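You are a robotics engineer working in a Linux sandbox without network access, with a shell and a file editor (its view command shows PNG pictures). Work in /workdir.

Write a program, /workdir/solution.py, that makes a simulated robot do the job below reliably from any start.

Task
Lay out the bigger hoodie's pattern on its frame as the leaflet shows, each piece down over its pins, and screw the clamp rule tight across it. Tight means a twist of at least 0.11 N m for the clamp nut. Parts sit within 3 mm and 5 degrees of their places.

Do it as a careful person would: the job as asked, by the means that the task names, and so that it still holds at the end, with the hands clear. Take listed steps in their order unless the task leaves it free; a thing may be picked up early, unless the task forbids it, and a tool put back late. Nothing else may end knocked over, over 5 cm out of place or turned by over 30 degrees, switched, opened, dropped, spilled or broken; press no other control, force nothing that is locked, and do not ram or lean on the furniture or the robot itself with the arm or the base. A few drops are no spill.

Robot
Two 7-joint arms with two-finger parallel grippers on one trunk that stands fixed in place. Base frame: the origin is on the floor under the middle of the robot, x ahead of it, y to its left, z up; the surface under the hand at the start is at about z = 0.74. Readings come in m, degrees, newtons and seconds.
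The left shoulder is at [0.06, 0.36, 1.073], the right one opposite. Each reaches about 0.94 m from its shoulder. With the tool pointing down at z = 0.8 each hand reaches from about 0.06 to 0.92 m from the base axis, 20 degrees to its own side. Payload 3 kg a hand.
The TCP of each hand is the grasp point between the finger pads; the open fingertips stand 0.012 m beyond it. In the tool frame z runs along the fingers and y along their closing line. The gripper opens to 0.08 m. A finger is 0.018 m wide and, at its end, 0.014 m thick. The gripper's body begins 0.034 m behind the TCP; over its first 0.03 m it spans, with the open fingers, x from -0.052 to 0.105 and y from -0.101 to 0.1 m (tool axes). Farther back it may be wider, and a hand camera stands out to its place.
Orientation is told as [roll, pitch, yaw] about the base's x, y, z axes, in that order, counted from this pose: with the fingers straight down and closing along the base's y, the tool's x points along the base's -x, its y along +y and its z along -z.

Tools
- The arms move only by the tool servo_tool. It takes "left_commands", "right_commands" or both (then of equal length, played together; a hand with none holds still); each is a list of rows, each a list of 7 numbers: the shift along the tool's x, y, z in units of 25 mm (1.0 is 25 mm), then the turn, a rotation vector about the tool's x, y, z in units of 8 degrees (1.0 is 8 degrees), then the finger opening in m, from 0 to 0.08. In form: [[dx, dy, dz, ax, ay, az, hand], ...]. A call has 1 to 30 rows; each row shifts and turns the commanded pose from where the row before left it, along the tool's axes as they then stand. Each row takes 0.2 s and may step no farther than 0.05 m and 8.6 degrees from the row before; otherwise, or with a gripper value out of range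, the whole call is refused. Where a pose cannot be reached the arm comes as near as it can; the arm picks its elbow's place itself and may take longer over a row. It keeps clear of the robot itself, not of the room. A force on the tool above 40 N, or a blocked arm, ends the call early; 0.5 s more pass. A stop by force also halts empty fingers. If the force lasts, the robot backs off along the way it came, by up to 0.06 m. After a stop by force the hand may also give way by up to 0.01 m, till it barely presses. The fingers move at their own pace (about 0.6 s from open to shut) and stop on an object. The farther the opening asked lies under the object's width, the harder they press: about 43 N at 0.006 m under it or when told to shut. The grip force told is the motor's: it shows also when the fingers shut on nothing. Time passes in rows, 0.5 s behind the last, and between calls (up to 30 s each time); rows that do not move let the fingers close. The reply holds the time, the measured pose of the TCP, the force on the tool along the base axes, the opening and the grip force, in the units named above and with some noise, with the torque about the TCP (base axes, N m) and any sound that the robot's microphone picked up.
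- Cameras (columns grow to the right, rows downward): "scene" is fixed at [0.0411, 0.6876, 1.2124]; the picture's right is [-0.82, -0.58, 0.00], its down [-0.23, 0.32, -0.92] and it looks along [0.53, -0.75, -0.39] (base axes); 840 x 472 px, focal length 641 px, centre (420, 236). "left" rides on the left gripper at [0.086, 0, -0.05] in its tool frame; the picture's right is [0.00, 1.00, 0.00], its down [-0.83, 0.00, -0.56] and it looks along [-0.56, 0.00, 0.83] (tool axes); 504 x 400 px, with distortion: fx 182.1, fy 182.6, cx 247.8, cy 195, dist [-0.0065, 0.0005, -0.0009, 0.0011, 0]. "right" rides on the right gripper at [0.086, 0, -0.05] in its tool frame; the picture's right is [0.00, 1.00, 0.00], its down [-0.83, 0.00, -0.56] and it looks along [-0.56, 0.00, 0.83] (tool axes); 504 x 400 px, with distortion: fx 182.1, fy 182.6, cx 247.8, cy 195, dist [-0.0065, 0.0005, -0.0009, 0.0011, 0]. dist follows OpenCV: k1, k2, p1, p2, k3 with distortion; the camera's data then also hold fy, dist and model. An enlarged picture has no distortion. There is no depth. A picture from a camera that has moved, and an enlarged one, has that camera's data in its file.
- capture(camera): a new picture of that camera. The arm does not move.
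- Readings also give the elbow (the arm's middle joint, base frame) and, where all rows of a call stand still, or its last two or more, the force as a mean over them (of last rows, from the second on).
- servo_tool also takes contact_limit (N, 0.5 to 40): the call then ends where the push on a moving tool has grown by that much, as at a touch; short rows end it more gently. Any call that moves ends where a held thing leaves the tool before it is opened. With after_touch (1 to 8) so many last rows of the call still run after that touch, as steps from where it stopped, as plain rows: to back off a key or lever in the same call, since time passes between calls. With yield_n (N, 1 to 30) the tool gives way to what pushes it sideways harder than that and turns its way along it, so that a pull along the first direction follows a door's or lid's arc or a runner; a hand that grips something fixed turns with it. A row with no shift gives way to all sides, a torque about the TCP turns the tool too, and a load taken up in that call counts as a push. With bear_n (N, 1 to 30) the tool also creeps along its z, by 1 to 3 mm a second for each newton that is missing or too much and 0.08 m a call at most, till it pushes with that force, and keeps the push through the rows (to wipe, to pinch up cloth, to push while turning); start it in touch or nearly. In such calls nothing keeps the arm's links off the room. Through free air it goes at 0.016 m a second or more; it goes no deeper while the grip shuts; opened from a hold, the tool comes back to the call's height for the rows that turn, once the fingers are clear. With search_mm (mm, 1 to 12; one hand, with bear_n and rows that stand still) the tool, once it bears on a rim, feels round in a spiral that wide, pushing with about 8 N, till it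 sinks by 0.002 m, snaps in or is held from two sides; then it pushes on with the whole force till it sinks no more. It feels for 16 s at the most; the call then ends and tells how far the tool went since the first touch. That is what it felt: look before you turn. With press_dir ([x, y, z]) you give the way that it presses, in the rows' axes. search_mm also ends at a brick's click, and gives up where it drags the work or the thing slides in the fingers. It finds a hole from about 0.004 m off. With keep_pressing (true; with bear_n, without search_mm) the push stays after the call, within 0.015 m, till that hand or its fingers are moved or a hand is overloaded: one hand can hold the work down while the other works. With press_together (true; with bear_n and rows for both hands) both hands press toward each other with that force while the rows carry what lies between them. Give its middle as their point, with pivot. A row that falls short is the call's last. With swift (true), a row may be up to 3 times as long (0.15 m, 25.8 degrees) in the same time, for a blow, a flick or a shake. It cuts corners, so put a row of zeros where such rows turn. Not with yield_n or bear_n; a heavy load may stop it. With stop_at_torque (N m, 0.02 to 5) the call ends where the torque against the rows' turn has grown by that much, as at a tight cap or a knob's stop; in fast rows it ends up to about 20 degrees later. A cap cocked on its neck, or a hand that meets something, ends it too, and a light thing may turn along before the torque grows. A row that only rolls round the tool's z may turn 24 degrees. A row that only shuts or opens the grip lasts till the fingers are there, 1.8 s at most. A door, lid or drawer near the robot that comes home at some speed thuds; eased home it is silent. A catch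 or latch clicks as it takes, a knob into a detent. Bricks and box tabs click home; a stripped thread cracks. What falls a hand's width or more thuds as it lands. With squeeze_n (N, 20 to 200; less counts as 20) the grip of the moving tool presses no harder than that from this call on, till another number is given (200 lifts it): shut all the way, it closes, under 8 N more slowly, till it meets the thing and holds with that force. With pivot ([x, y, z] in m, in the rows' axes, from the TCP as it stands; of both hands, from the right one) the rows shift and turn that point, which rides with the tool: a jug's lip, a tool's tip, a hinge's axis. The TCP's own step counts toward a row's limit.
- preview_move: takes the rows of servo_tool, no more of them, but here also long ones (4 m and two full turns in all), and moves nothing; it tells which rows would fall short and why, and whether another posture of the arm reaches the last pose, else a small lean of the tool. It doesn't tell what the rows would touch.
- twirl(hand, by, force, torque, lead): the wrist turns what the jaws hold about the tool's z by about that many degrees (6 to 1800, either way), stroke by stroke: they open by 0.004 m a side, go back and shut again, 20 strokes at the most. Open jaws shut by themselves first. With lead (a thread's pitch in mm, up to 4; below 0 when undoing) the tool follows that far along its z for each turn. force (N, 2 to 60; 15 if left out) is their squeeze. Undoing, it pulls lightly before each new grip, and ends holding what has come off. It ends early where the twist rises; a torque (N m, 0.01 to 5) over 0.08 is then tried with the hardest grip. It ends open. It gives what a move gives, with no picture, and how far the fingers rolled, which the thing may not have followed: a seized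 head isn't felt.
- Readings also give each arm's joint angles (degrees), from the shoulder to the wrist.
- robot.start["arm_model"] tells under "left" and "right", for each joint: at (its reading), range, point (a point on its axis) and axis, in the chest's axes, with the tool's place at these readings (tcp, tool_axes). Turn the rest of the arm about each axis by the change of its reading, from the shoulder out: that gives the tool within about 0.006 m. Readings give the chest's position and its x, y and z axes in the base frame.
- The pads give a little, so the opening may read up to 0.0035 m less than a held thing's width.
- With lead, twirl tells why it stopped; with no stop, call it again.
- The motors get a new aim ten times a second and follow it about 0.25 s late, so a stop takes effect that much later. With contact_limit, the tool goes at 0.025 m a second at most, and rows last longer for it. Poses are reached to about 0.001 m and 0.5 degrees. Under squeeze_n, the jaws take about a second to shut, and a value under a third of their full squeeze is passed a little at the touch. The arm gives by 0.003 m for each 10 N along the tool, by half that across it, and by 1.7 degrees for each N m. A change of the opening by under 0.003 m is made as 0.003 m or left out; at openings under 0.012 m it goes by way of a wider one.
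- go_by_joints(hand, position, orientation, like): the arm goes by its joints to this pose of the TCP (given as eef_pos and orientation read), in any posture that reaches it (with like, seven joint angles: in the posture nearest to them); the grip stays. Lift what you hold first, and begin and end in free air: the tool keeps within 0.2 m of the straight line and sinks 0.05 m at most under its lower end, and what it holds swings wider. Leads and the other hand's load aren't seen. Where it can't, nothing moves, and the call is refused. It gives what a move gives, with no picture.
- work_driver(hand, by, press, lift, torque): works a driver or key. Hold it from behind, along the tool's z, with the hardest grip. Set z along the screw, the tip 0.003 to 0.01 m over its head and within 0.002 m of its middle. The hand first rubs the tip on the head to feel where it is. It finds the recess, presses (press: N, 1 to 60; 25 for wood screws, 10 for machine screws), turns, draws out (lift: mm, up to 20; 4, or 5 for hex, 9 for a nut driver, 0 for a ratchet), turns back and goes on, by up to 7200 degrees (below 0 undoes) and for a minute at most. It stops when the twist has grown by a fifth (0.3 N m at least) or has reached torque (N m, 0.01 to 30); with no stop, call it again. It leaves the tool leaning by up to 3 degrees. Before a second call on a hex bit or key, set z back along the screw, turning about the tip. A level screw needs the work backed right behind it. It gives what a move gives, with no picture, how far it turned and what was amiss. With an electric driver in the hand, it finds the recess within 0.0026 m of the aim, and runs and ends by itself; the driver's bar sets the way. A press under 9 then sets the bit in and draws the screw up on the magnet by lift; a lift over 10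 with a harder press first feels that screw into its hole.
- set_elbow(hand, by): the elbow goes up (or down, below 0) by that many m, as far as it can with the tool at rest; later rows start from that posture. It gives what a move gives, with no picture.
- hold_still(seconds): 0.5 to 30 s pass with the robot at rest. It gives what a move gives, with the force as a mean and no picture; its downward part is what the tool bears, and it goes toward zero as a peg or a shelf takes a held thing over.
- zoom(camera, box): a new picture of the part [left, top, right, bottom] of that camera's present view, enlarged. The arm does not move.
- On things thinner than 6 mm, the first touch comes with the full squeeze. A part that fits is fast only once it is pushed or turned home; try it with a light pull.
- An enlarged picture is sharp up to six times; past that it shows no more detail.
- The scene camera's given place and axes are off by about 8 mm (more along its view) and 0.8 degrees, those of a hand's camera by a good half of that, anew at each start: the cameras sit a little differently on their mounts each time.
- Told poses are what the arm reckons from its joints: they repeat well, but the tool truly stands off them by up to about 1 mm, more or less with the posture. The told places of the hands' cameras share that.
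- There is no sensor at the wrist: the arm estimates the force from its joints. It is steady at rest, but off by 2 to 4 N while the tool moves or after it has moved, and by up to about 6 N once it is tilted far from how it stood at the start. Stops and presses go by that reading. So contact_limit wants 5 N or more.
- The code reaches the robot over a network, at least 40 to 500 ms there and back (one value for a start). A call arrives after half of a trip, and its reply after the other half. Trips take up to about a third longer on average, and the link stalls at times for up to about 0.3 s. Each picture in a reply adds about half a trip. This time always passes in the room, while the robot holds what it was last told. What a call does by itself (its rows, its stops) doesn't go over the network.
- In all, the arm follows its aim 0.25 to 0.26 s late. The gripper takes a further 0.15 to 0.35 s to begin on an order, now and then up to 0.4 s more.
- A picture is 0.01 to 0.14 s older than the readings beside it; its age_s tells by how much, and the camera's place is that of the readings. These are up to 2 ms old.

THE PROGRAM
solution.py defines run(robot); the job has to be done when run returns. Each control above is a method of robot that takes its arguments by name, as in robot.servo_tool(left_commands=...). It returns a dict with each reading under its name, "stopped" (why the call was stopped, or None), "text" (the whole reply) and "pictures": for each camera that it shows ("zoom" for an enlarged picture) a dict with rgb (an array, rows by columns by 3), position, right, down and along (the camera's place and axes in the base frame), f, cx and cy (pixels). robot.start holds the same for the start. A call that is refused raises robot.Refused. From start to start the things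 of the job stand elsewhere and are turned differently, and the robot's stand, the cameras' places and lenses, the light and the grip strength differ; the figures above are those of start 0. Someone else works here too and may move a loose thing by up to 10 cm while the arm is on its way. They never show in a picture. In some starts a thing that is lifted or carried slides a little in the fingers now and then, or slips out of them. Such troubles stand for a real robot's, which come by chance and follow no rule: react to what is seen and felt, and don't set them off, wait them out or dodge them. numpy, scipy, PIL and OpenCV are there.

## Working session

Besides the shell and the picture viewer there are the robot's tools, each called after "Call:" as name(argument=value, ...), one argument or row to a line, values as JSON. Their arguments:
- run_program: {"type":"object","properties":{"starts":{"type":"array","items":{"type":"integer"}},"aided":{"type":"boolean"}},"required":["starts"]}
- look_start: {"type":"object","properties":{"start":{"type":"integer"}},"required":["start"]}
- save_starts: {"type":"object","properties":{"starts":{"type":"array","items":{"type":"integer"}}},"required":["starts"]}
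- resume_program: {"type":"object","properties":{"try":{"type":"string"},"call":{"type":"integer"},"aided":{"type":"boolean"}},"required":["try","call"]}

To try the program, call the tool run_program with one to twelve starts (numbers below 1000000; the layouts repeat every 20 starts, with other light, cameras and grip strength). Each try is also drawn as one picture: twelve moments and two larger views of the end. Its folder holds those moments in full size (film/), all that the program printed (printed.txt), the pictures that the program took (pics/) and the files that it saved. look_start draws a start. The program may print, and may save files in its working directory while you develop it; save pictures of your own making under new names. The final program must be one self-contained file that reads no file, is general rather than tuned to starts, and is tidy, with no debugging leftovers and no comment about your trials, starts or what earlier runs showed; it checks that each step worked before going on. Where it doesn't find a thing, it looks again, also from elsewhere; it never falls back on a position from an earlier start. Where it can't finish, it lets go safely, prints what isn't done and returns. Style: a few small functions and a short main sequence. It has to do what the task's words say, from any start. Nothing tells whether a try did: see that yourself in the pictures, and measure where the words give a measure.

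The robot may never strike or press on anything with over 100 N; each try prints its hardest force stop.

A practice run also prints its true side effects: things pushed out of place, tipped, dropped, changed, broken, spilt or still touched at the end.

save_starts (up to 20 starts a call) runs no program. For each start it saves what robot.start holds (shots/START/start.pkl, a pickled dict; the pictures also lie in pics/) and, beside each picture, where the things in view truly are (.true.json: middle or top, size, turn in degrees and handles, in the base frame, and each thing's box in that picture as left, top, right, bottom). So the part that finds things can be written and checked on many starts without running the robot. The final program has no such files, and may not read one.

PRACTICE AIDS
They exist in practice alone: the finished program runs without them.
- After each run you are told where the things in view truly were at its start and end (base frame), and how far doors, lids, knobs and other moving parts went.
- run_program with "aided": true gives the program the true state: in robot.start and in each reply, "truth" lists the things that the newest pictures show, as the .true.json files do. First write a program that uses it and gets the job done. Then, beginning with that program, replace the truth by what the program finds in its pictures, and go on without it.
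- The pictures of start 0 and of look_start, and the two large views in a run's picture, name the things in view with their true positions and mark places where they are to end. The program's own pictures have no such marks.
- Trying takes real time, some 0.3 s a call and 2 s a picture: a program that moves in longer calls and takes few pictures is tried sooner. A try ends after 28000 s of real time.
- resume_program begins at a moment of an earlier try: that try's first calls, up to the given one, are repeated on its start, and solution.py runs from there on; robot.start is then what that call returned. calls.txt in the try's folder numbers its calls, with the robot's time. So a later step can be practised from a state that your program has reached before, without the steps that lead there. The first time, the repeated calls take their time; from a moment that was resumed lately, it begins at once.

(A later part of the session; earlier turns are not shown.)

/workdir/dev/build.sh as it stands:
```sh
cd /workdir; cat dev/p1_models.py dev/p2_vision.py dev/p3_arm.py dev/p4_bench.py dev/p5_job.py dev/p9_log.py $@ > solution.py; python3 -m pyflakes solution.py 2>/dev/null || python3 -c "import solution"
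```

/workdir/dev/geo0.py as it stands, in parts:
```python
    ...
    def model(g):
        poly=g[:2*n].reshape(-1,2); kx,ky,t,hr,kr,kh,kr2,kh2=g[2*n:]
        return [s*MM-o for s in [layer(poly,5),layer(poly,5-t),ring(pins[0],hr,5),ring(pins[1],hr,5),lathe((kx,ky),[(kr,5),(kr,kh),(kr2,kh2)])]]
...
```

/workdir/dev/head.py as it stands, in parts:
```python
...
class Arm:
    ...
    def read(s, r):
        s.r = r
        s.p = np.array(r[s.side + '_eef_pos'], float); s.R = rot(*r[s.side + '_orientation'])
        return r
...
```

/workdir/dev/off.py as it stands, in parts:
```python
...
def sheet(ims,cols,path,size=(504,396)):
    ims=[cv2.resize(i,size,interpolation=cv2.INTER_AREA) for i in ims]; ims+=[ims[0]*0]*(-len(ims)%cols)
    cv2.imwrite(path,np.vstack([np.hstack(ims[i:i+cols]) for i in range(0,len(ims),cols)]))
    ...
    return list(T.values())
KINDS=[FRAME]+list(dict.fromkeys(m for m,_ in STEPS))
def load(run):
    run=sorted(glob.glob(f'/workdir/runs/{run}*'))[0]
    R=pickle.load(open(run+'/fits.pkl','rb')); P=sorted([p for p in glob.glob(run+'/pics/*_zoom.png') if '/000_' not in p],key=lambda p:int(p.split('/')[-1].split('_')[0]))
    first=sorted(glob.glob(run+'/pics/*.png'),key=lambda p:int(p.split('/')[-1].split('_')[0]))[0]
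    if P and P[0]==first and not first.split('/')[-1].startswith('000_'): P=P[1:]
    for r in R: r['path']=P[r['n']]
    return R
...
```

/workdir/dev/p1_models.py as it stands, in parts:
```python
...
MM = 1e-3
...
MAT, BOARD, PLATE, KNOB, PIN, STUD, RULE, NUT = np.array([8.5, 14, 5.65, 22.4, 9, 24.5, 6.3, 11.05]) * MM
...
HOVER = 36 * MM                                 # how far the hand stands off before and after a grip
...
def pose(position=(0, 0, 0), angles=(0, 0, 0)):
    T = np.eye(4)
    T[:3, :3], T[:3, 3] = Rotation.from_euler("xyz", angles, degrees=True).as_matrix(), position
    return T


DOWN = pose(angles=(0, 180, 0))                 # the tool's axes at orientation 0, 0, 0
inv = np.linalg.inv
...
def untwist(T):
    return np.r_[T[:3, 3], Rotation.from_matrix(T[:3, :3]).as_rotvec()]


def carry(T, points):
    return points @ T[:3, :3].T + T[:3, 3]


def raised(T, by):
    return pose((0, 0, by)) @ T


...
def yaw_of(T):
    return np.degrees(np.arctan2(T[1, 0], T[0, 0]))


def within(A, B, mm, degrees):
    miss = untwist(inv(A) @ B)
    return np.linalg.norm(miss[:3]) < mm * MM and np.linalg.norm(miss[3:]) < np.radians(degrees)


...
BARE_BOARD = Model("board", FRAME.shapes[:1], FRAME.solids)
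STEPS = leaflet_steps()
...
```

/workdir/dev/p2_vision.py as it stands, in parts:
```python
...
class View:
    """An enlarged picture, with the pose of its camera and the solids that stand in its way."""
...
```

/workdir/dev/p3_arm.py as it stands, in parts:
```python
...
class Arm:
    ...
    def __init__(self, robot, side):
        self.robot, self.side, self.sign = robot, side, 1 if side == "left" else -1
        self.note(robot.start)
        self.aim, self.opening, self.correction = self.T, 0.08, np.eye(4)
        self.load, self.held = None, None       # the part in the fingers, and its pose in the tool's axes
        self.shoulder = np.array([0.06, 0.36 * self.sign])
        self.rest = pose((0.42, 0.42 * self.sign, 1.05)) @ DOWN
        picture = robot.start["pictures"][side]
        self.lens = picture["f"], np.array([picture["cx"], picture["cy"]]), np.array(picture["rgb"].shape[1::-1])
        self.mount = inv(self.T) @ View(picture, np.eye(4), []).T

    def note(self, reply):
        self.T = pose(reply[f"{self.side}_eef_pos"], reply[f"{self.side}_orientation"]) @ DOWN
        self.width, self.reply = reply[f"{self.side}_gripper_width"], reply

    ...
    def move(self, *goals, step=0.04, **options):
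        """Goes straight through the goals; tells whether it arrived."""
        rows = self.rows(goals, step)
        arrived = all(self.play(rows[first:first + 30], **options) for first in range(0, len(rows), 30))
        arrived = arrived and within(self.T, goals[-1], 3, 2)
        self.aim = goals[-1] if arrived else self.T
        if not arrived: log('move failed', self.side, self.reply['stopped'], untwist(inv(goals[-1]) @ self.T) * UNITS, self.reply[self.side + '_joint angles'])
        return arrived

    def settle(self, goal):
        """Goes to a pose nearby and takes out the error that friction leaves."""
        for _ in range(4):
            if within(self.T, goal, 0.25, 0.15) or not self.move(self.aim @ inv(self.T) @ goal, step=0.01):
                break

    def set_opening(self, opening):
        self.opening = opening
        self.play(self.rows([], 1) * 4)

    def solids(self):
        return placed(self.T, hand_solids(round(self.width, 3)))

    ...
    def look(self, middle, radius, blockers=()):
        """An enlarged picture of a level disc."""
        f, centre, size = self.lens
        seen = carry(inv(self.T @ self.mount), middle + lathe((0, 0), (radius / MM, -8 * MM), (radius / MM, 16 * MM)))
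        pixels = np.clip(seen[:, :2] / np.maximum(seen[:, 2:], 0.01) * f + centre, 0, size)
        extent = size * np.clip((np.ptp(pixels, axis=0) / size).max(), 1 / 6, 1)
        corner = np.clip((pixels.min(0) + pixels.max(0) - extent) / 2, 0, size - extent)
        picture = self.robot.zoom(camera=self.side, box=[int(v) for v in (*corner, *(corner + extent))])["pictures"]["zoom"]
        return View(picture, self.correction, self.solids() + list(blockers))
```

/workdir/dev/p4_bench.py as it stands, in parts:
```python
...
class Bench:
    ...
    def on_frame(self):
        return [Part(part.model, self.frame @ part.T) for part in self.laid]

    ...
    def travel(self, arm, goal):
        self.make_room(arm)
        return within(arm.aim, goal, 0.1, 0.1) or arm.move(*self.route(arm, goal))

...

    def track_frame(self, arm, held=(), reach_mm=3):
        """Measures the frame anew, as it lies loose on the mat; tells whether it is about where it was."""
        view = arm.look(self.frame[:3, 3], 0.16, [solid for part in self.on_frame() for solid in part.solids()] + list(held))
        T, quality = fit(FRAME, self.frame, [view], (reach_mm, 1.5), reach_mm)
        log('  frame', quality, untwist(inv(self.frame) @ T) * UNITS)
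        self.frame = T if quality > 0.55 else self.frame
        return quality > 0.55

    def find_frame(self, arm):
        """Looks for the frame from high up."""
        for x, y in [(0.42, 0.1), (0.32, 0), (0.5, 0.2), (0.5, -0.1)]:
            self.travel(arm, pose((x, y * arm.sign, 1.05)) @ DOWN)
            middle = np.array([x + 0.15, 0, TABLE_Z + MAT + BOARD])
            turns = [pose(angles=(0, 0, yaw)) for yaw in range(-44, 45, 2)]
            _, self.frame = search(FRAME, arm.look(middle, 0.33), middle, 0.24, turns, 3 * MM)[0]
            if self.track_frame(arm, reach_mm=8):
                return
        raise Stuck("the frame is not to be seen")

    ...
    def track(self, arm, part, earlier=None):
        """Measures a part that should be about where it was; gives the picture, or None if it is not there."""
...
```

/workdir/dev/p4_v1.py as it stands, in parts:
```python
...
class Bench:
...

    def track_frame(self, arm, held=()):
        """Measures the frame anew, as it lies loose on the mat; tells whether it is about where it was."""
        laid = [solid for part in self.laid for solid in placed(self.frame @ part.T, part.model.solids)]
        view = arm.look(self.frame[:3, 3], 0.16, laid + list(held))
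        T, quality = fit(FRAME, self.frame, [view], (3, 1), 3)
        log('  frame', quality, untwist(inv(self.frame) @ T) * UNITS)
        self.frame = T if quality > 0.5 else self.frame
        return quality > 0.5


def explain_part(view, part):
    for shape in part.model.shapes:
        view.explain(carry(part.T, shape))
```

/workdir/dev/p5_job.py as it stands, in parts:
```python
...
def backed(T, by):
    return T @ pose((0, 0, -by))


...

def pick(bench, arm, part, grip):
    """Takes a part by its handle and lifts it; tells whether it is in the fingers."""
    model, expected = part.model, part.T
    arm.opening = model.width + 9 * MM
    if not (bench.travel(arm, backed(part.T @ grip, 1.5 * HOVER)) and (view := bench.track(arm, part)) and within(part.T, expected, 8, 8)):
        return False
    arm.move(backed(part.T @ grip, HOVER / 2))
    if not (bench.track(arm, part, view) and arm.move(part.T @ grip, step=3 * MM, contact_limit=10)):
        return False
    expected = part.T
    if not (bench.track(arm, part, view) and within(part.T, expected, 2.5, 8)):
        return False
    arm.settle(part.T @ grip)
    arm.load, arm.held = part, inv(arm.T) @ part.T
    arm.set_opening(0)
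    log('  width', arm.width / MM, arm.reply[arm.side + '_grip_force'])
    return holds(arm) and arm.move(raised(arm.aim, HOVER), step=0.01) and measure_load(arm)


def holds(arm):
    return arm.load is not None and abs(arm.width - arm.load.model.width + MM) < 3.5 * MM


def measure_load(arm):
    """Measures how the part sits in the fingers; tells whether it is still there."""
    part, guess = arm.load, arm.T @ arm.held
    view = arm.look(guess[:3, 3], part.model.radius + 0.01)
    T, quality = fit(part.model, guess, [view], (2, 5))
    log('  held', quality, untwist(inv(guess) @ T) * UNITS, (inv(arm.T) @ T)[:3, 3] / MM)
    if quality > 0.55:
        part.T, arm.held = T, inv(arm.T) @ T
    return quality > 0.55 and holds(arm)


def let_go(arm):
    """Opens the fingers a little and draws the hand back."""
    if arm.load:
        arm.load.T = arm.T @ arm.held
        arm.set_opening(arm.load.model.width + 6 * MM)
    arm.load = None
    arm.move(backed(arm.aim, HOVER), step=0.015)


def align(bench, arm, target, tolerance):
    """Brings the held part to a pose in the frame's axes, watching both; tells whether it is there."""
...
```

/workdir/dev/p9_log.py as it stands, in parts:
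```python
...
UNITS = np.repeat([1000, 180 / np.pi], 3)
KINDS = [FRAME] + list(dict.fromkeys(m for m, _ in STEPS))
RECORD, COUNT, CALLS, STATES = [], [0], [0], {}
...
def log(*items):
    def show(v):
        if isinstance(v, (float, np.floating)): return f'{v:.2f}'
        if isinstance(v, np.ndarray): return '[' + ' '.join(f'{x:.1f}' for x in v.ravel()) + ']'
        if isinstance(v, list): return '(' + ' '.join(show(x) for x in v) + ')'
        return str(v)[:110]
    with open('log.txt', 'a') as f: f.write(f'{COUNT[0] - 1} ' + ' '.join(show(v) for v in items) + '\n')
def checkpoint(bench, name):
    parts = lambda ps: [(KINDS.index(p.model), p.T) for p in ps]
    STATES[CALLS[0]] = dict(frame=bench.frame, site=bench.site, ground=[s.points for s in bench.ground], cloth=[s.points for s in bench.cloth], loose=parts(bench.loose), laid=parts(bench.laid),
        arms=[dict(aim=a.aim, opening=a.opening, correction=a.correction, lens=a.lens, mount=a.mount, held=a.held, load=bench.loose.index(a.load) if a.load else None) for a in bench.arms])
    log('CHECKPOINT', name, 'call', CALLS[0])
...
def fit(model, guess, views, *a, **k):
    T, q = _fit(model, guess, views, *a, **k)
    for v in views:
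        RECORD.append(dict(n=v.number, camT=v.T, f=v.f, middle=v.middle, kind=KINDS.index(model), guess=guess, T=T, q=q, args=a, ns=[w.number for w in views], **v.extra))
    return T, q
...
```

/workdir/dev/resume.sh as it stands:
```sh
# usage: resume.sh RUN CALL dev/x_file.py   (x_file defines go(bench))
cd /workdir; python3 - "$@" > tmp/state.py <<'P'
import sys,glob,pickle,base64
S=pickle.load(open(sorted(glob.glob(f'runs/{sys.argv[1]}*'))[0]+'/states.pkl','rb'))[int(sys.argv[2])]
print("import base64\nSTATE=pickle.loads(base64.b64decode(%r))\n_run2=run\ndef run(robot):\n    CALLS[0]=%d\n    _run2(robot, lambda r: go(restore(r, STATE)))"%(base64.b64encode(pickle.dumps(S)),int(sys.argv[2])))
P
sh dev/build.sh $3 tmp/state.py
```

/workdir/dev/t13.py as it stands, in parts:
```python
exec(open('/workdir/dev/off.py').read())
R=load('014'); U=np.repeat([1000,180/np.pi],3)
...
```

```bash
cd /workdir; python3 - <<'E'
s=open('dev/p3_arm.py').read()
s=s.replace('''        self.shoulder =''','''        self.range = 0.0                        # its distance from the camera, as triangulated before the grip
        self.shoulder =''')
s=s.replace('''        arrived = arrived and within(self.T, goals[-1], 3, 2)
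        self.aim = goals[-1] if arrived else self.T
        if not arrived: log(''','''        self.aim = goals[-1] if arrived and within(self.T, goals[-1], 2, 1.5) else self.T
        arrived = arrived and within(self.T, goals[-1], 8, 4)
        if not arrived: log(''')
s=s.replace("self.reply['stopped'], untwist","str(self.reply['stopped'])[:18] + str(self.reply['stopped'])[30:64], untwist")
s=s.replace('''        picture = self.robot.zoom(camera=self.side, box=[int(v) for v in (*corner, *(corner + extent))])["pictures"]["zoom"]
        return View(picture, self.correction''','''        self.note(self.robot.zoom(camera=self.side, box=[int(v) for v in (*corner, *(corner + extent))]))
        return View(self.reply["pictures"]["zoom"], self.correction''')
open('dev/p3_arm.py','w').write(s)

s=open('dev/p4_bench.py').read()
a=s.index("    def track_frame"); b=s.index("    def find_frame")
s=s[:a]+'''    def track_frame(self, arm, held=()):
        """Measures the frame anew, as it lies loose on the mat; tells whether it is about where it was."""
        view = arm.look(self.frame[:3, 3], 0.16, [solid for part in self.on_frame() for solid in part.solids()] + list(held))
        T, _ = fit(BARE_BOARD, self.frame, [view], (3, 0.5), 14)
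        T, outline = fit(BARE_BOARD, T, [view], (3, 0.5), 4)
        T, pins = fit(FRAME, T, [view], (3, 1.5), 1.5)
        log('  frame', outline, pins, untwist(inv(self.frame) @ T) * UNITS)
        if seen := outline > 0.65 and pins > 0.4:
            self.frame = T
        return seen

'''+s[b:]
s=s.replace("self.track_frame(arm, reach_mm=8)","self.track_frame(arm)")
open('dev/p4_bench.py','w').write(s)

s=open('dev/p5_job.py').read()
a=s.index("def pick("); b=s.index("def let_go")
s=s[:a]+'''def pick(bench, arm, part, grip):
    """Takes a part by its handle and lifts it; tells whether it is in the fingers."""
    arm.opening, view = part.model.width + 9 * MM, None
    for stand_off, tolerance in [(1.5 * HOVER, 10), (6 * MM, 4)]:
        expected, goal = part.T, backed(part.T @ grip, stand_off)
        if not (arm.move(backed(goal, 15 * MM)) and arm.move(goal, step=4 * MM, contact_limit=12) if view else bench.travel(arm, goal)):
            return False
        if not ((view := bench.track(arm, part, view)) and within(part.T, expected, tolerance, 10)):
            return False
    arm.settle(part.T @ grip, contact_limit=12)
    if not within(arm.T, part.T @ grip, 1.5, 1.5):
        return False
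    arm.load, arm.held = part, inv(arm.T) @ part.T
    arm.held[1, 3] *= part.model is not CLAMP_RULE
    arm.range = np.linalg.norm((inv(arm.mount @ arm.correction) @ arm.held)[:3, 3])
    arm.set_opening(0)
    log('  width', arm.width / MM, arm.reply[arm.side + '_grip_force'])
    return holds(arm) and arm.move(raised(arm.aim, 15 * MM), step=5 * MM)


def holds(arm):
    return arm.load is not None and abs(arm.width - arm.load.model.width + MM) < 3.5 * MM


def measure_load(arm):
    """Measures how the part sits in the fingers; tells whether it is still there."""
    part, guess = arm.load, arm.T @ arm.held
    view = arm.look(guess[:3, 3], part.model.radius + 0.01)
    # The rule's ends are out of sight, so the picture tells neither its distance nor its place along its length.
    doubt, trust = ((2, 0.02, 2, 0.02, 5, 1), 0) if part.model is CLAMP_RULE else ((2, 5), 0.5)
    T, quality = max((fit(part.model, guess, [view], doubt, reach) for reach in (2, 4, 7)), key=lambda item: item[1])
    ray = T[:3, 3] - view.T[:3, 3]
    log('  held', quality, untwist(inv(guess) @ T) * UNITS, (inv(arm.T) @ T)[:3, 3] / MM, (np.linalg.norm(ray) - arm.range) / MM)
    if quality > 0.55:
        part.T = pose(ray * (arm.range / np.linalg.norm(ray) - 1) * (1 - trust)) @ T
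        arm.held = inv(arm.T) @ part.T
    return quality > 0.55 and holds(arm)


'''+s[b:]
open('dev/p5_job.py','w').write(s)
s=open('dev/p3_arm.py').read()
s=s.replace("def settle(self, goal):","def settle(self, goal, **options):").replace("goal, step=0.01):","goal, step=0.01, **options):")
open('dev/p3_arm.py','w').write(s)
s=open('dev/p9_log.py').read()
s=s.replace("held=a.held,","held=a.held, range=a.range,")
open('dev/p9_log.py','w').write(s)
E
cat > dev/x_nut.py <<'E'

def go(bench):
    arm = bench.arms[0]; seat = STEPS[17][1]; part = arm.load
    arm.held = arm.held.copy(); arm.held[:3, 3] = (0, 0, 0.0138); arm.range = np.linalg.norm((inv(arm.mount @ arm.correction) @ arm.held)[:3, 3])
    bench.laid[-1].T[2, 3] = PLATE
    seat = seat @ pose(angles=(0, 0, yaw_of(inv(bench.frame @ seat) @ part.T)))
    height = STUD - seat[2, 3] + 3 * MM
    print(align(bench, arm, raised(seat, height), 0.5 * MM))
    where = lambda: untwist(inv(bench.frame @ seat) @ arm.T @ arm.held) * UNITS
    arm.move(raised(arm.aim, -12 * MM), step=1.5 * MM, contact_limit=6)
    log('down', where(), arm.reply['left_ft_force'])
    arm.look(arm.T[:3, 3] - (0, 0, 0.012), 0.03)
    checkpoint(bench, 'on')
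    for k in range(4):
        arm.note(bench.robot.twirl(hand='left', by=720, force=15, torque=0.15, lead=1.0))
        log('twirl', where(), arm.reply['left_ft_force'], arm.reply['left_ft_torque'], arm.width / MM, arm.reply['time_s'])
        print({k: v for k, v in arm.reply.items() if not k.startswith(('left', 'right', 'chest', 'text', 'pictures'))})
        v = arm.look(arm.T[:3, 3] - (0, 0, 0.012), 0.03)
        T, q = fit(CLAMP_NUT, arm.T @ arm.held, [v], (2, 5), 4)
        log('nut', q, untwist(inv(bench.frame @ seat) @ T) * UNITS)
        checkpoint(bench, k)
    print(arm.reply['text'])
E
sh dev/resume.sh 014 1308 dev/x_nut.py
```

```text
(no output)
```

Call:
resume_program(
  try="014_start0",
  call=1308,
)

```text
start 0: the program crashed; ended at 1480 s after 6 calls; force stops 0; side effects: pattern nut is still touched; picture: runs/015_start0/film.png
truly, at the start (base frame, m): front piece middle [0.5, 0.265, 0.76], turned -86.0 degrees; front piece middle [0.68, -0.255, 0.76], turned -93.0 degrees; yoke piece middle [0.71, -0.34, 0.76], turned -78.0 degrees; yoke piece middle [0.62, 0.175, 0.76], turned -98.0 degrees; side panel middle [0.51, 0.195, 0.76], turned -93.0 degrees; side panel middle [0.464, -0.39, 0.76], turned 142.0 degrees; sleeve piece middle [0.51, -0.255, 0.76], turned -87.0 degrees; sleeve piece middle [0.63, 0.265, 0.76], turned -94.0 degrees; cuff piece middle [0.581, 0.367, 0.751], turned -159.0 degrees; cuff piece middle [0.585, -0.34, 0.76], turned -104.0 degrees; hood half middle [0.705, 0.185, 0.76], turned -75.0 degrees; hood half middle [0.595, -0.265, 0.76], turned -110.0 degrees; centre strip middle [0.5, -0.312, 0.76], turned -90.0 degrees; neck insert middle [0.647, -0.34, 0.76], turned -65.0 degrees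; hood gusset middle [0.51, 0.15, 0.76], turned -85.0 degrees; hem band middle [0.476, -0.102, 0.76], turned -90.0 degrees
truly, at the end (base frame, m): front piece middle [0.582, -0.076, 0.774], turned -90.0 degrees; front piece middle [0.582, -0.004, 0.774], turned -90.0 degrees; yoke piece middle [0.652, -0.076, 0.774], turned -90.0 degrees; yoke piece middle [0.652, -0.005, 0.774], turned -90.0 degrees; side panel middle [0.582, 0.032, 0.774], turned -90.0 degrees; side panel middle [0.582, -0.111, 0.774], turned -90.0 degrees; sleeve piece middle [0.606, -0.145, 0.774], turned -90.0 degrees; sleeve piece middle [0.606, 0.064, 0.774], turned -90.0 degrees; cuff piece middle [0.545, 0.065, 0.774], turned 90.0 degrees; cuff piece middle [0.545, -0.145, 0.774], turned -90.0 degrees; hood half middle [0.701, -0.071, 0.774], turned -90.0 degrees; hood half middle [0.7, -0.009, 0.774], turned -90.0 degrees; centre strip middle [0.582, -0.04, 0.774], turned -90.0 degrees; neck insert middle [0.651, -0.04, 0.774], turned -89.0 degrees; hood gusset middle [0.7, -0.04, 0.774], turned -90.0 degrees; hem band middle [0.525, -0.04, 0.774], turned -90.0 degrees
Traceback (most recent call last):
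  File "solution.py", line 1033, in run
    _run2(robot, lambda r: go(restore(r, STATE)))
    ~~~~~^^^^^^^^^^^^^^^^^^^^^^^^^^^^^^^^^^^^^^^^
  File "solution.py", line 1002, in run
    try: (main or _run)(Counting(robot))
         ~~~~~~~~~~~~~~^^^^^^^^^^^^^^^^^
  File "solution.py", line 1033, in <lambda>
    _run2(robot, lambda r: go(restore(r, STATE)))
                           ~~^^^^^^^^^^^^^^^^^^^
  File "solution.py", line 1013, in go
    print(align(bench, arm, raised(seat, height), 0.5 * MM))
          ~~~~~^^^^^^^^^^^^^^^^^^^^^^^^^^^^^^^^^^^^^^^^^^^^
  File "solution.py", line 859, in align
    if not (measure_load(arm) and bench.track_frame(arm, part.solids())):
            ~~~~~~~~~~~~^^^^^
  File "solution.py", line 833, in measure_load
    view = arm.look(guess[:3, 3], part.model.radius + 0.01)
  File "solution.py", line 991, in look_
    v = _look(self, *a, **k); v.number = COUNT[0]; COUNT[0] += 1
  File "solution.py", line 515, in look
    self.note(self.robot.zoom(camera=self.side, box=[int(v) for v in (*corner, *(corner + extent))]))
    ~~~~~~~~~^^^^^^^^^^^^^^^^^^^^^^^^^^^^^^^^^^^^^^^^^^^^^^^^^^^^^^^^^^^^^^^^^^^^^^^^^^^^^^^^^^^^^^^^
  File "solution.py", line 447, in note
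    self.T = pose(reply[f"{self.side}_eef_pos"], reply[f"{self.side}_orientation"]) @ DOWN
                  ~~~~~^^^^^^^^^^^^^^^^^^^^^^^^
KeyError: 'left_eef_pos'
```

```bash
cd /workdir; python3 - <<'E'
s=open('dev/p3_arm.py').read()
s=s.replace('''        self.note(self.robot.zoom(camera=self.side, box=[int(v) for v in (*corner, *(corner + extent))]))
        return View(self.reply["pictures"]["zoom"], self.correction''','''        picture = self.robot.zoom(camera=self.side, box=[int(v) for v in (*corner, *(corner + extent))])["pictures"]["zoom"]
        return View(picture, self.correction''')
open('dev/p3_arm.py','w').write(s)
exec(open('dev/off.py').read())
R=load('014'); U=np.repeat([1000,180/np.pi],3)
for side in ('left','right'):
    M=[inv(r['tool'])@r['camT'] for r in {r['n']:r for r in R if r['n']>13 and r['side']==side}.values()]
    D=np.array([untwist(inv(M[0])@m)*U for m in M]); D-=np.median(D,0); print(side,len(D),D.std(0),abs(D).max(0))
E
sh dev/resume.sh 014 1308 dev/x_nut.py
```

```text
left 169 [0.33 0.33 0.28 0.04 0.03 0.03] [0.97 1.03 0.9  0.09 0.08 0.08]
right 223 [0.21 0.22 0.19 0.04 0.04 0.03] [0.66 0.67 0.69 0.1  0.09 0.08]
```

Call:
resume_program(
  try="014_start0",
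  call=1308,
)

```text
start 0: the program crashed; ended at 1480 s after 7 calls; force stops 0; side effects: pattern nut is still touched; picture: runs/016_start0/film.png
truly, at the start (base frame, m): front piece middle [0.5, 0.265, 0.76], turned -86.0 degrees; front piece middle [0.68, -0.255, 0.76], turned -93.0 degrees; yoke piece middle [0.71, -0.34, 0.76], turned -78.0 degrees; yoke piece middle [0.62, 0.175, 0.76], turned -98.0 degrees; side panel middle [0.51, 0.195, 0.76], turned -93.0 degrees; side panel middle [0.464, -0.39, 0.76], turned 142.0 degrees; sleeve piece middle [0.51, -0.255, 0.76], turned -87.0 degrees; sleeve piece middle [0.63, 0.265, 0.76], turned -94.0 degrees; cuff piece middle [0.581, 0.367, 0.751], turned -159.0 degrees; cuff piece middle [0.585, -0.34, 0.76], turned -104.0 degrees; hood half middle [0.705, 0.185, 0.76], turned -75.0 degrees; hood half middle [0.595, -0.265, 0.76], turned -110.0 degrees; centre strip middle [0.5, -0.312, 0.76], turned -90.0 degrees; neck insert middle [0.647, -0.34, 0.76], turned -65.0 degrees; hood gusset middle [0.51, 0.15, 0.76], turned -85.0 degrees; hem band middle [0.476, -0.102, 0.76], turned -90.0 degrees
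truly, at the end (base frame, m): front piece middle [0.582, -0.076, 0.774], turned -90.0 degrees; front piece middle [0.582, -0.004, 0.774], turned -90.0 degrees; yoke piece middle [0.652, -0.076, 0.774], turned -90.0 degrees; yoke piece middle [0.652, -0.005, 0.774], turned -90.0 degrees; side panel middle [0.582, 0.032, 0.774], turned -90.0 degrees; side panel middle [0.582, -0.111, 0.774], turned -90.0 degrees; sleeve piece middle [0.606, -0.145, 0.774], turned -90.0 degrees; sleeve piece middle [0.606, 0.064, 0.774], turned -90.0 degrees; cuff piece middle [0.545, 0.065, 0.774], turned 90.0 degrees; cuff piece middle [0.545, -0.145, 0.774], turned -90.0 degrees; hood half middle [0.701, -0.071, 0.774], turned -90.0 degrees; hood half middle [0.7, -0.009, 0.774], turned -90.0 degrees; centre strip middle [0.582, -0.04, 0.774], turned -90.0 degrees; neck insert middle [0.651, -0.04, 0.774], turned -89.0 degrees; hood gusset middle [0.7, -0.04, 0.774], turned -90.0 degrees; hem band middle [0.525, -0.04, 0.774], turned -90.0 degrees
Traceback (most recent call last):
  File "solution.py", line 1033, in run
    _run2(robot, lambda r: go(restore(r, STATE)))
    ~~~~~^^^^^^^^^^^^^^^^^^^^^^^^^^^^^^^^^^^^^^^^
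  File "solution.py", line 1002, in run
    try: (main or _run)(Counting(robot))
         ~~~~~~~~~~~~~~^^^^^^^^^^^^^^^^^
  File "solution.py", line 1033, in <lambda>
    _run2(robot, lambda r: go(restore(r, STATE)))
                           ~~^^^^^^^^^^^^^^^^^^^
  File "solution.py", line 1013, in go
    print(align(bench, arm, raised(seat, height), 0.5 * MM))
          ~~~~~^^^^^^^^^^^^^^^^^^^^^^^^^^^^^^^^^^^^^^^^^^^^
  File "solution.py", line 859, in align
    if not (measure_load(arm) and bench.track_frame(arm, part.solids())):
                                  ~~~~~~~~~~~~~~~~~^^^^^^^^^^^^^^^^^^^^
  File "solution.py", line 599, in track_frame
    T, _ = fit(BARE_BOARD, self.frame, [view], (3, 0.5), 14)
           ~~~^^^^^^^^^^^^^^^^^^^^^^^^^^^^^^^^^^^^^^^^^^^^^^
  File "solution.py", line 999, in fit
    RECORD.append(dict(n=v.number, camT=v.T, f=v.f, middle=v.middle, kind=KINDS.index(model), guess=guess, T=T, q=q, args=a, ns=[w.number for w in views], **v.extra))
                                                                          ~~~~~~~~~~~^^^^^^^
ValueError: <<run_path>.Model object at 0x7f9ae5fda8b0> is not in list
```

```bash
cd /workdir; sed -i 's/^KINDS = \[FRAME\] + list(dict.fromkeys(m for m, _ in STEPS))/KINDS = [FRAME] + list(dict.fromkeys(m for m, _ in STEPS)) + [BARE_BOARD]/' dev/p9_log.py; sed -i 's/^KINDS=\[FRAME\]+list(dict.fromkeys(m for m,_ in STEPS))/KINDS=[FRAME]+list(dict.fromkeys(m for m,_ in STEPS))+[BARE_BOARD]/' dev/off.py; python3 - <<'E'
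exec(open('dev/off.py').read())
R=load('014'); N={r['n']:r for r in R if r['n']>13}
for side in ('left','right'):
    ns=[n for n in N if N[n]['side']==side]
    M=np.median([(inv(N[n]['tool'])@N[n]['camT'])[:3,3] for n in ns],0)
    same=[(N[n+1]['camT']-N[n]['camT'])[:3,3]/MM for n in ns if n+1 in N and N[n+1]['time']==N[n]['time']]
    print(side,len(same),np.std(same,0),np.abs(same).max(0))
    print(np.array([(N[n]['camT'][:3,3]-carry(N[n]['tool'],M))/MM for n in ns[30:42]]).T)
E
cat runs/014_start0/pics/$(ls runs/014_start0/pics | grep zoom.json | sed -n 100p) | tr -d ' \n' | cut -c1-500; sh dev/resume.sh 014 1308 dev/x_nut.py
```

```text
left 34 [0.03 0.06 0.05] [0.1 0.1 0.1]
[[ 0.03 -0.01  0.03  0.03  0.14  0.37  0.37 -0.11 -0.11  0.4   0.4   0.02]
 [-0.18  0.09 -0.05  0.15  0.33  0.33  0.33  0.24  0.24  0.07  0.18  0.16]
 [ 0.   -0.03  0.06 -0.04 -0.2   0.31  0.31  0.15  0.05 -0.25 -0.25  0.15]]
right 63 [0.05 0.05 0.06] [0.2 0.2 0.3]
[[ 0.04  0.08  0.08  0.2   0.2   0.2  -0.16  0.14  0.12  0.12  0.12 -0.16]
 [ 0.43  0.45  0.45  0.19  0.29 -0.17  0.48 -0.02  0.11 -0.1  -0.1  -0.01]
 [ 0.06 -0.1  -0.1   0.    0.   -0.06 -0.01 -0.11  0.14 -0.06 -0.06 -0.1 ]]
{"position":[0.4054,0.1386,0.9214],"right":[0.0002,1.0,-0.0042],"down":[0.8265,0.0022,0.563],"along":[0.563,-0.0036,-0.8265],"f":1046.6,"cx":-96.7,"cy":464.1,"age_s":0.047}
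```

Call:
resume_program(
  try="014_start0",
  call=1308,
)

```text
start 0: the program ran to its end; ended at 1694 s after 17 calls; force stops 0; side effects: pattern rule is still touched; picture: runs/017_start0/film.png
truly, at the start (base frame, m): front piece middle [0.5, 0.265, 0.76], turned -86.0 degrees; front piece middle [0.68, -0.255, 0.76], turned -93.0 degrees; yoke piece middle [0.71, -0.34, 0.76], turned -78.0 degrees; yoke piece middle [0.62, 0.175, 0.76], turned -98.0 degrees; side panel middle [0.51, 0.195, 0.76], turned -93.0 degrees; side panel middle [0.464, -0.39, 0.76], turned 142.0 degrees; sleeve piece middle [0.51, -0.255, 0.76], turned -87.0 degrees; sleeve piece middle [0.63, 0.265, 0.76], turned -94.0 degrees; cuff piece middle [0.581, 0.367, 0.751], turned -159.0 degrees; cuff piece middle [0.585, -0.34, 0.76], turned -104.0 degrees; hood half middle [0.705, 0.185, 0.76], turned -75.0 degrees; hood half middle [0.595, -0.265, 0.76], turned -110.0 degrees; centre strip middle [0.5, -0.312, 0.76], turned -90.0 degrees; neck insert middle [0.647, -0.34, 0.76], turned -65.0 degrees; hood gusset middle [0.51, 0.15, 0.76], turned -85.0 degrees; hem band middle [0.476, -0.102, 0.76], turned -90.0 degrees
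truly, at the end (base frame, m): front piece middle [0.582, -0.075, 0.774], turned -90.0 degrees; front piece middle [0.583, -0.004, 0.774], turned -90.0 degrees; yoke piece middle [0.652, -0.076, 0.774], turned -90.0 degrees; yoke piece middle [0.652, -0.005, 0.774], turned -90.0 degrees; side panel middle [0.582, 0.032, 0.774], turned -90.0 degrees; side panel middle [0.582, -0.111, 0.774], turned -90.0 degrees; sleeve piece middle [0.606, -0.145, 0.774], turned -90.0 degrees; sleeve piece middle [0.607, 0.064, 0.775], turned -90.0 degrees; cuff piece middle [0.545, 0.065, 0.774], turned 90.0 degrees; cuff piece middle [0.545, -0.145, 0.774], turned -90.0 degrees; hood half middle [0.701, -0.071, 0.774], turned -90.0 degrees; hood half middle [0.7, -0.009, 0.774], turned -90.0 degrees; centre strip middle [0.582, -0.04, 0.774], turned -90.0 degrees; neck insert middle [0.652, -0.04, 0.774], turned -90.0 degrees; hood gusset middle [0.7, -0.04, 0.774], turned -90.0 degrees; hem band middle [0.525, -0.04, 0.774], turned -90.0 degrees
True
{'stopped': None, 'time_s': 1533.9, 'fingers rolled': 720.0, 'strokes': 6}
{'stopped': None, 'time_s': 1585.5, 'fingers rolled': 720.0, 'strokes': 6}
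{'stopped': None, 'time_s': 1637.1, 'fingers rolled': 720.0, 'strokes': 6}
{'stopped': 'the twist at the wrist rose to the torque asked for', 'time_s': 1693.7, 'fingers rolled': 642.0, 'strokes': 6}
time_s: 1693.7
left_eef_pos: [0.6211, 0.0992, 0.7928]
left_orientation: [-0.7, 3.4, -174.1]
left_ft_force: [-1.5, 1.1, -1.2]
left_mean force: [-1.38, 1.4, -0.95]
left_ft_torque: [-0.03, -0.3, -0.05]
left_gripper_width: 0.0357
left_grip_force: 0.0
left_joint angles: [-108.1, -51.6, 131.5, 109.1, 53.7, 42.7, -180.9]
left_elbow: [0.2059, 0.1113, 1.2262]
right_eef_pos: [0.42, -0.4195, 1.0506]
right_orientation: [0.1, 0.1, 0.2]
right_ft_force: [-1.0, 1.5, -1.1]
right_mean force: [-1.03, 1.54, -1.1]
right_ft_torque: [-0.07, -0.06, 0.06]
right_gripper_width: 0.0504
right_grip_force: 0.1
right_joint angles: [-47.5, -38.4, 35.8, 151.5, 24.0, 63.6, -29.5]
right_elbow: [-0.0021, -0.221, 1.3621]
chest position: [-0.0, 0.0001, 1.0731]
chest axes: [[1.0, 0.0, 0.0], [0.0, 1.0, 0.0], [0.0, 0.0, 1.0]]
fingers rolled: 642.0
strokes: 6
stopped: the twist at the wrist rose to the torque asked for
```

```bash
cd /workdir; cat runs/017_start0/log.txt | cut -c1-170; python3 - <<'E'
exec(open('dev/off.py').read())
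P=sorted(glob.glob('runs/017_start0/pics/*zoom.png'),key=lambda p:int(p.split('/')[-1].split('_')[0]))[-6:]
sheet([cv2.imread(p) for p in P[1:]],3,'tmp/a.png')
E
```

```text
0   held 0.94 [-0.4 -0.3 0.7 0.0 0.1 -0.2] [0.5 0.1 13.1] 0.42
1   frame 0.97 0.76 [-0.1 0.2 0.2 0.0 -0.0 0.0]
1   miss [0.3 0.3 1.1]
1 move failed left stopped in row 6 (the force on the tool changed by a [0.0 -0.6 -5.2 0.3 -0.1 0.1] (-107.90 -52.10 129.80 107.50 53.10 47.40 -106.30)
1 down [-0.1 0.1 9.4 -0.1 -0.3 -0.2] (0.00 -1.50 -0.30)
2 CHECKPOINT on call 1317
2 twirl [-0.0 0.1 7.8 0.0 0.8 -1.1] (-0.90 0.30 -0.20) (0.11 -0.17 0.00) 36.70 1533.90
3 nut 0.96 [-0.1 0.2 7.2 -0.5 0.2 3.6]
3 CHECKPOINT 0 call 1319
3 twirl [-0.3 -0.1 6.3 0.5 1.1 -1.2] (-0.80 1.90 0.00) (-0.11 -0.18 -0.02) 35.70 1585.50
4 nut 0.96 [0.1 0.5 5.0 -0.5 0.1 1.7]
4 CHECKPOINT 1 call 1321
4 twirl [-0.4 0.2 3.9 0.9 2.0 -1.4] (-2.50 -0.50 0.50) (-0.04 -0.33 -0.02) 35.70 1637.10
5 nut 0.97 [-0.2 0.3 3.3 -0.5 0.2 1.2]
5 CHECKPOINT 2 call 1323
5 twirl [-1.2 1.0 2.8 -2.0 1.8 -74.5] (-1.50 1.10 -1.20) (-0.03 -0.30 -0.05) 35.70 1693.70
6 nut 0.96 [-0.8 0.6 1.6 -0.2 0.8 -75.3]
6 CHECKPOINT 3 call 1325
```

View /workdir/tmp/a.png

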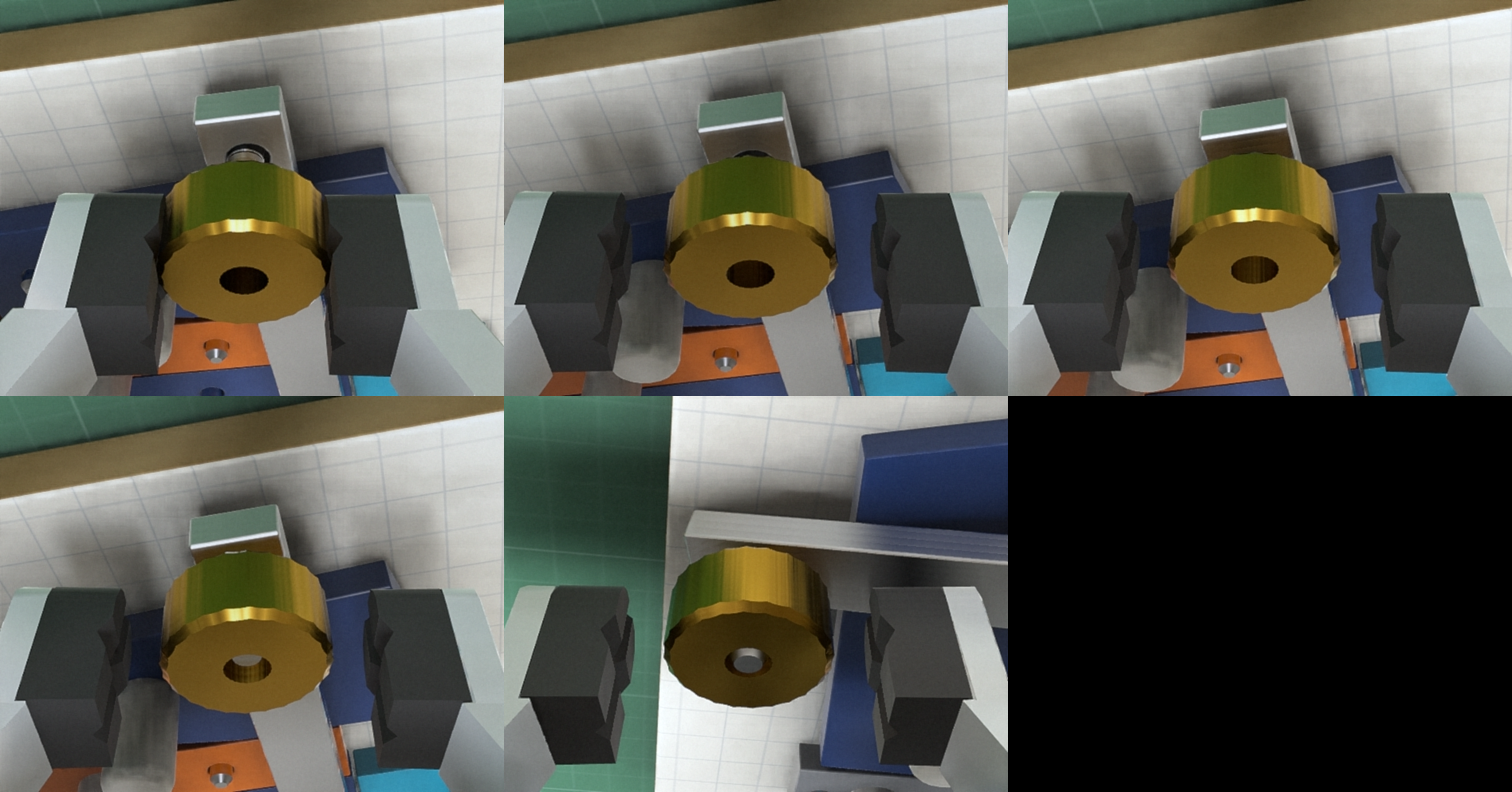

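```bash
cd /workdir; tail -3 runs/017_start0/calls.txt; cat > dev/x_low.py <<'E'

def go(bench):
    arm = bench.arms[0]; arm.aim = arm.T; arm.opening = 0.036; seat = STEPS[17][1]; arm.load = None
    arm.move(backed(arm.aim, 0.04), step=0.01); arm.opening = 0.08
    for p, a in [((-1, 200, 8), (0, 0, -90)), ((-1, 140, 70), (0, 0, -90)), ((-30, 200, 8), (0, 0, -60)), ((-1, 140, 60), (0, 0, 0))]:
        bench.travel(arm, bench.frame @ pose(np.array(p) * MM, a) @ DOWN)
        bench.track_frame(arm)
        v = arm.look((bench.frame @ seat)[:3, 3], 0.02)
        T, q = fit(CLAMP_NUT, bench.frame @ raised(seat, 1.2 * MM), [v], (2, 5), 2)
        log('nut', q, untwist(inv(bench.frame @ seat) @ T) * UNITS)
E
sh dev/resume.sh 017 1325 dev/x_low.py
```

```text
1323 1637.1 s zoom
1324 1693.7 s twirl
1325 1693.8 s zoom
```

Call:
resume_program(
  try="017_start0",
  call=1325,
)

```text
start 0: the program ran to its end; ended at 1709 s after 14 calls; force stops 0; side effects: none; picture: runs/018_start0/film.png
truly, at the start (base frame, m): front piece middle [0.5, 0.265, 0.76], turned -86.0 degrees; front piece middle [0.68, -0.255, 0.76], turned -93.0 degrees; yoke piece middle [0.71, -0.34, 0.76], turned -78.0 degrees; yoke piece middle [0.62, 0.175, 0.76], turned -98.0 degrees; side panel middle [0.51, 0.195, 0.76], turned -93.0 degrees; side panel middle [0.464, -0.39, 0.76], turned 142.0 degrees; sleeve piece middle [0.51, -0.255, 0.76], turned -87.0 degrees; sleeve piece middle [0.63, 0.265, 0.76], turned -94.0 degrees; cuff piece middle [0.581, 0.367, 0.751], turned -159.0 degrees; cuff piece middle [0.585, -0.34, 0.76], turned -104.0 degrees; hood half middle [0.705, 0.185, 0.76], turned -75.0 degrees; hood half middle [0.595, -0.265, 0.76], turned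 -110.0 degrees; centre strip middle [0.5, -0.312, 0.76], turned -90.0 degrees; neck insert middle [0.647, -0.34, 0.76], turned -65.0 degrees; hood gusset middle [0.51, 0.15, 0.76], turned -85.0 degrees; hem band middle [0.476, -0.102, 0.76], turned -90.0 degrees
truly, at the end (base frame, m): front piece middle [0.582, -0.075, 0.774], turned -90.0 degrees; front piece middle [0.583, -0.004, 0.774], turned -90.0 degrees; yoke piece middle [0.652, -0.076, 0.774], turned -90.0 degrees; yoke piece middle [0.652, -0.005, 0.774], turned -90.0 degrees; side panel middle [0.582, 0.032, 0.774], turned -90.0 degrees; side panel middle [0.582, -0.111, 0.774], turned -90.0 degrees; sleeve piece middle [0.606, -0.145, 0.774], turned -90.0 degrees; sleeve piece middle [0.607, 0.064, 0.775], turned -90.0 degrees; cuff piece middle [0.545, 0.065, 0.774], turned 90.0 degrees; cuff piece middle [0.545, -0.145, 0.774], turned -90.0 degrees; hood half middle [0.701, -0.071, 0.774], turned -90.0 degrees; hood half middle [0.7, -0.009, 0.774], turned -90.0 degrees; centre strip middle [0.582, -0.04, 0.774], turned -90.0 degrees; neck insert middle [0.652, -0.04, 0.774], turned -90.0 degrees; hood gusset middle [0.7, -0.04, 0.774], turned -90.0 degrees; hem band middle [0.525, -0.04, 0.774], turned -90.0 degrees
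```

```bash
cd /workdir; cat runs/018_start0/log.txt | cut -c1-170; python3 - <<'E'
exec(open('dev/off.py').read())
P=sorted(glob.glob('runs/018_start0/pics/*zoom.png'),key=lambda p:int(p.split('/')[-1].split('_')[0]))[-8:]
sheet([cv2.imread(p) for p in P[1::2]],2,'tmp/a.png',(756,594))
E
```

```text
0   frame 0.92 0.73 [0.3 -0.0 -0.3 -0.0 -0.1 -0.1]
1 nut 0.91 [0.1 -0.4 1.3 0.1 0.1 -3.4]
2   frame 0.98 0.65 [-0.2 -0.1 -0.0 -0.0 0.2 -0.0]
3 nut 0.95 [-0.1 0.4 2.0 0.7 -0.2 -5.6]
4   frame 0.94 0.60 [2.0 5.2 2.1 -0.0 -0.0 0.1]
5 nut 0.41 [-2.4 3.3 1.8 5.1 -3.8 1.1]
6   frame 0.87 0.65 [-2.0 -5.7 -2.0 -0.0 0.3 -0.1]
7 nut 0.97 [-0.7 -0.3 1.8 0.1 0.7 -6.3]
```

View /workdir/tmp/a.png

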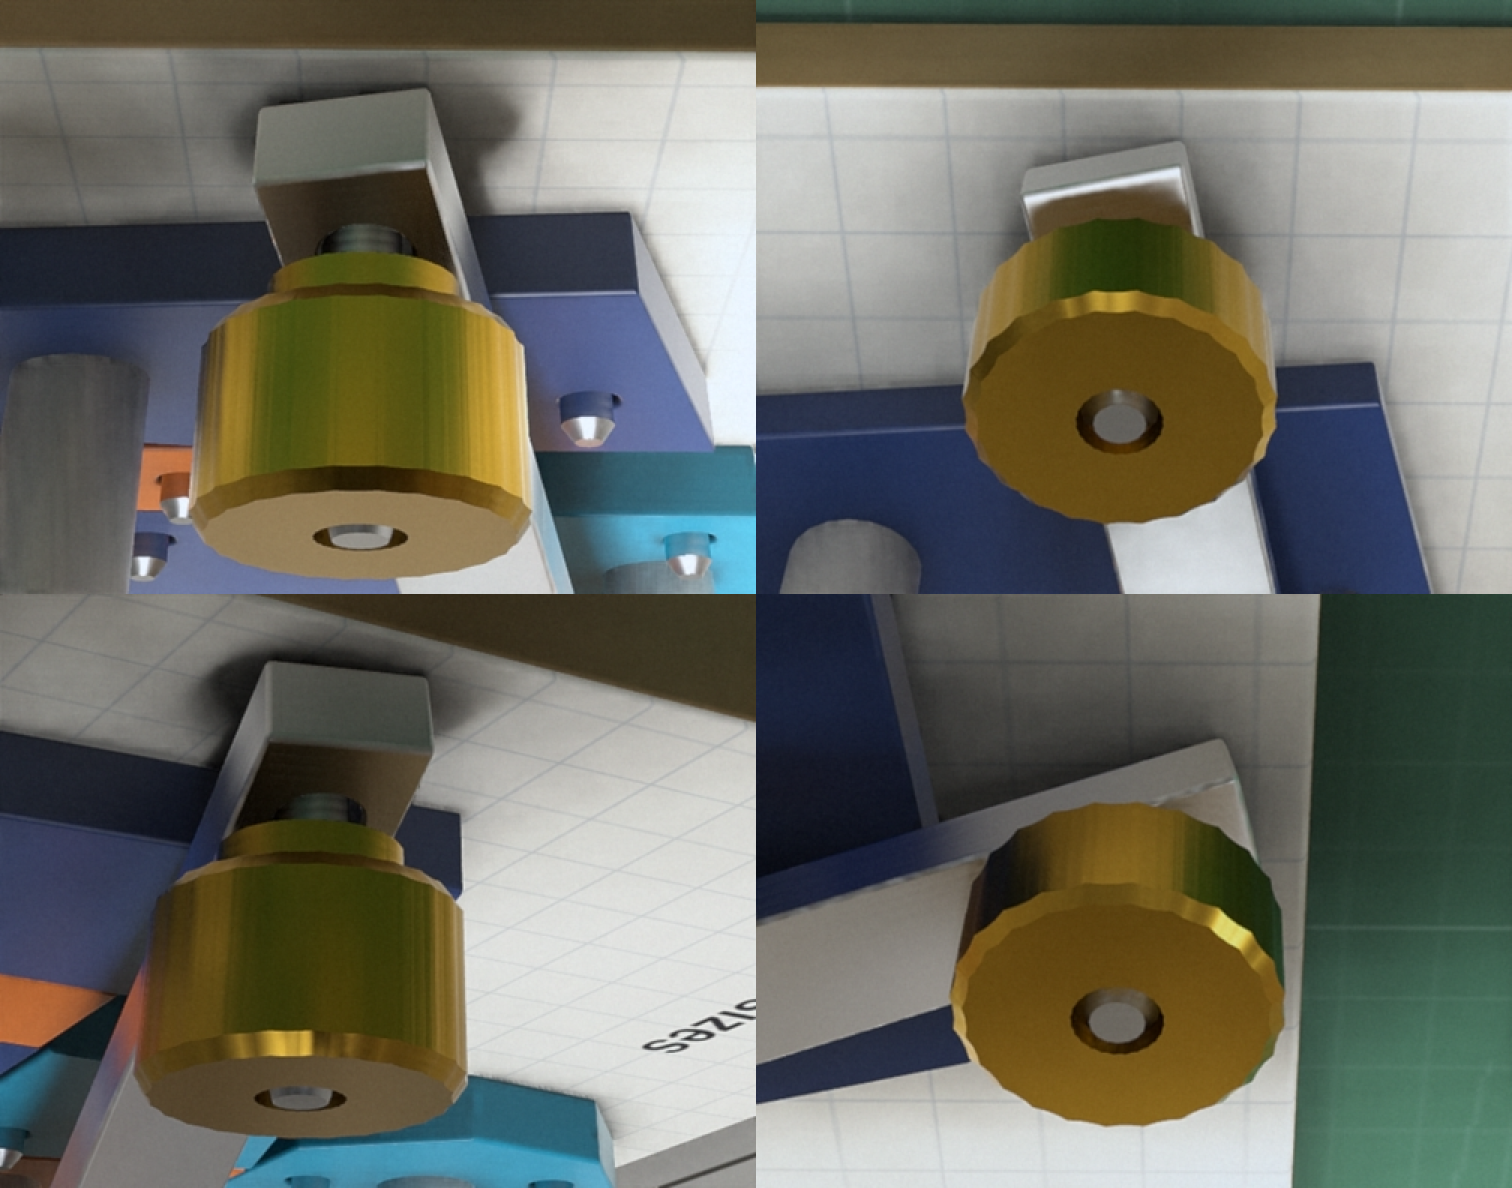

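```bash
cd /workdir
python3 - <<'E'
exec(open('dev/off.py').read())
P=sorted(glob.glob('runs/018_start0/pics/*zoom.png'),key=lambda p:int(p.split('/')[-1].split('_')[0]))[-8:]
F=sorted(glob.glob('runs/018_start0/film/*'))
print(F[-3:])
L=cv2.imread('start0/pics/000_right.png')
sheet([cv2.imread(P[2]),cv2.imread(P[6])],2,'tmp/a.png',(756,594))
E
```

```text
['runs/018_start0/film/09_1694s.png', 'runs/018_start0/film/10_1709s.png', 'runs/018_start0/film/11_1709s.png']
```

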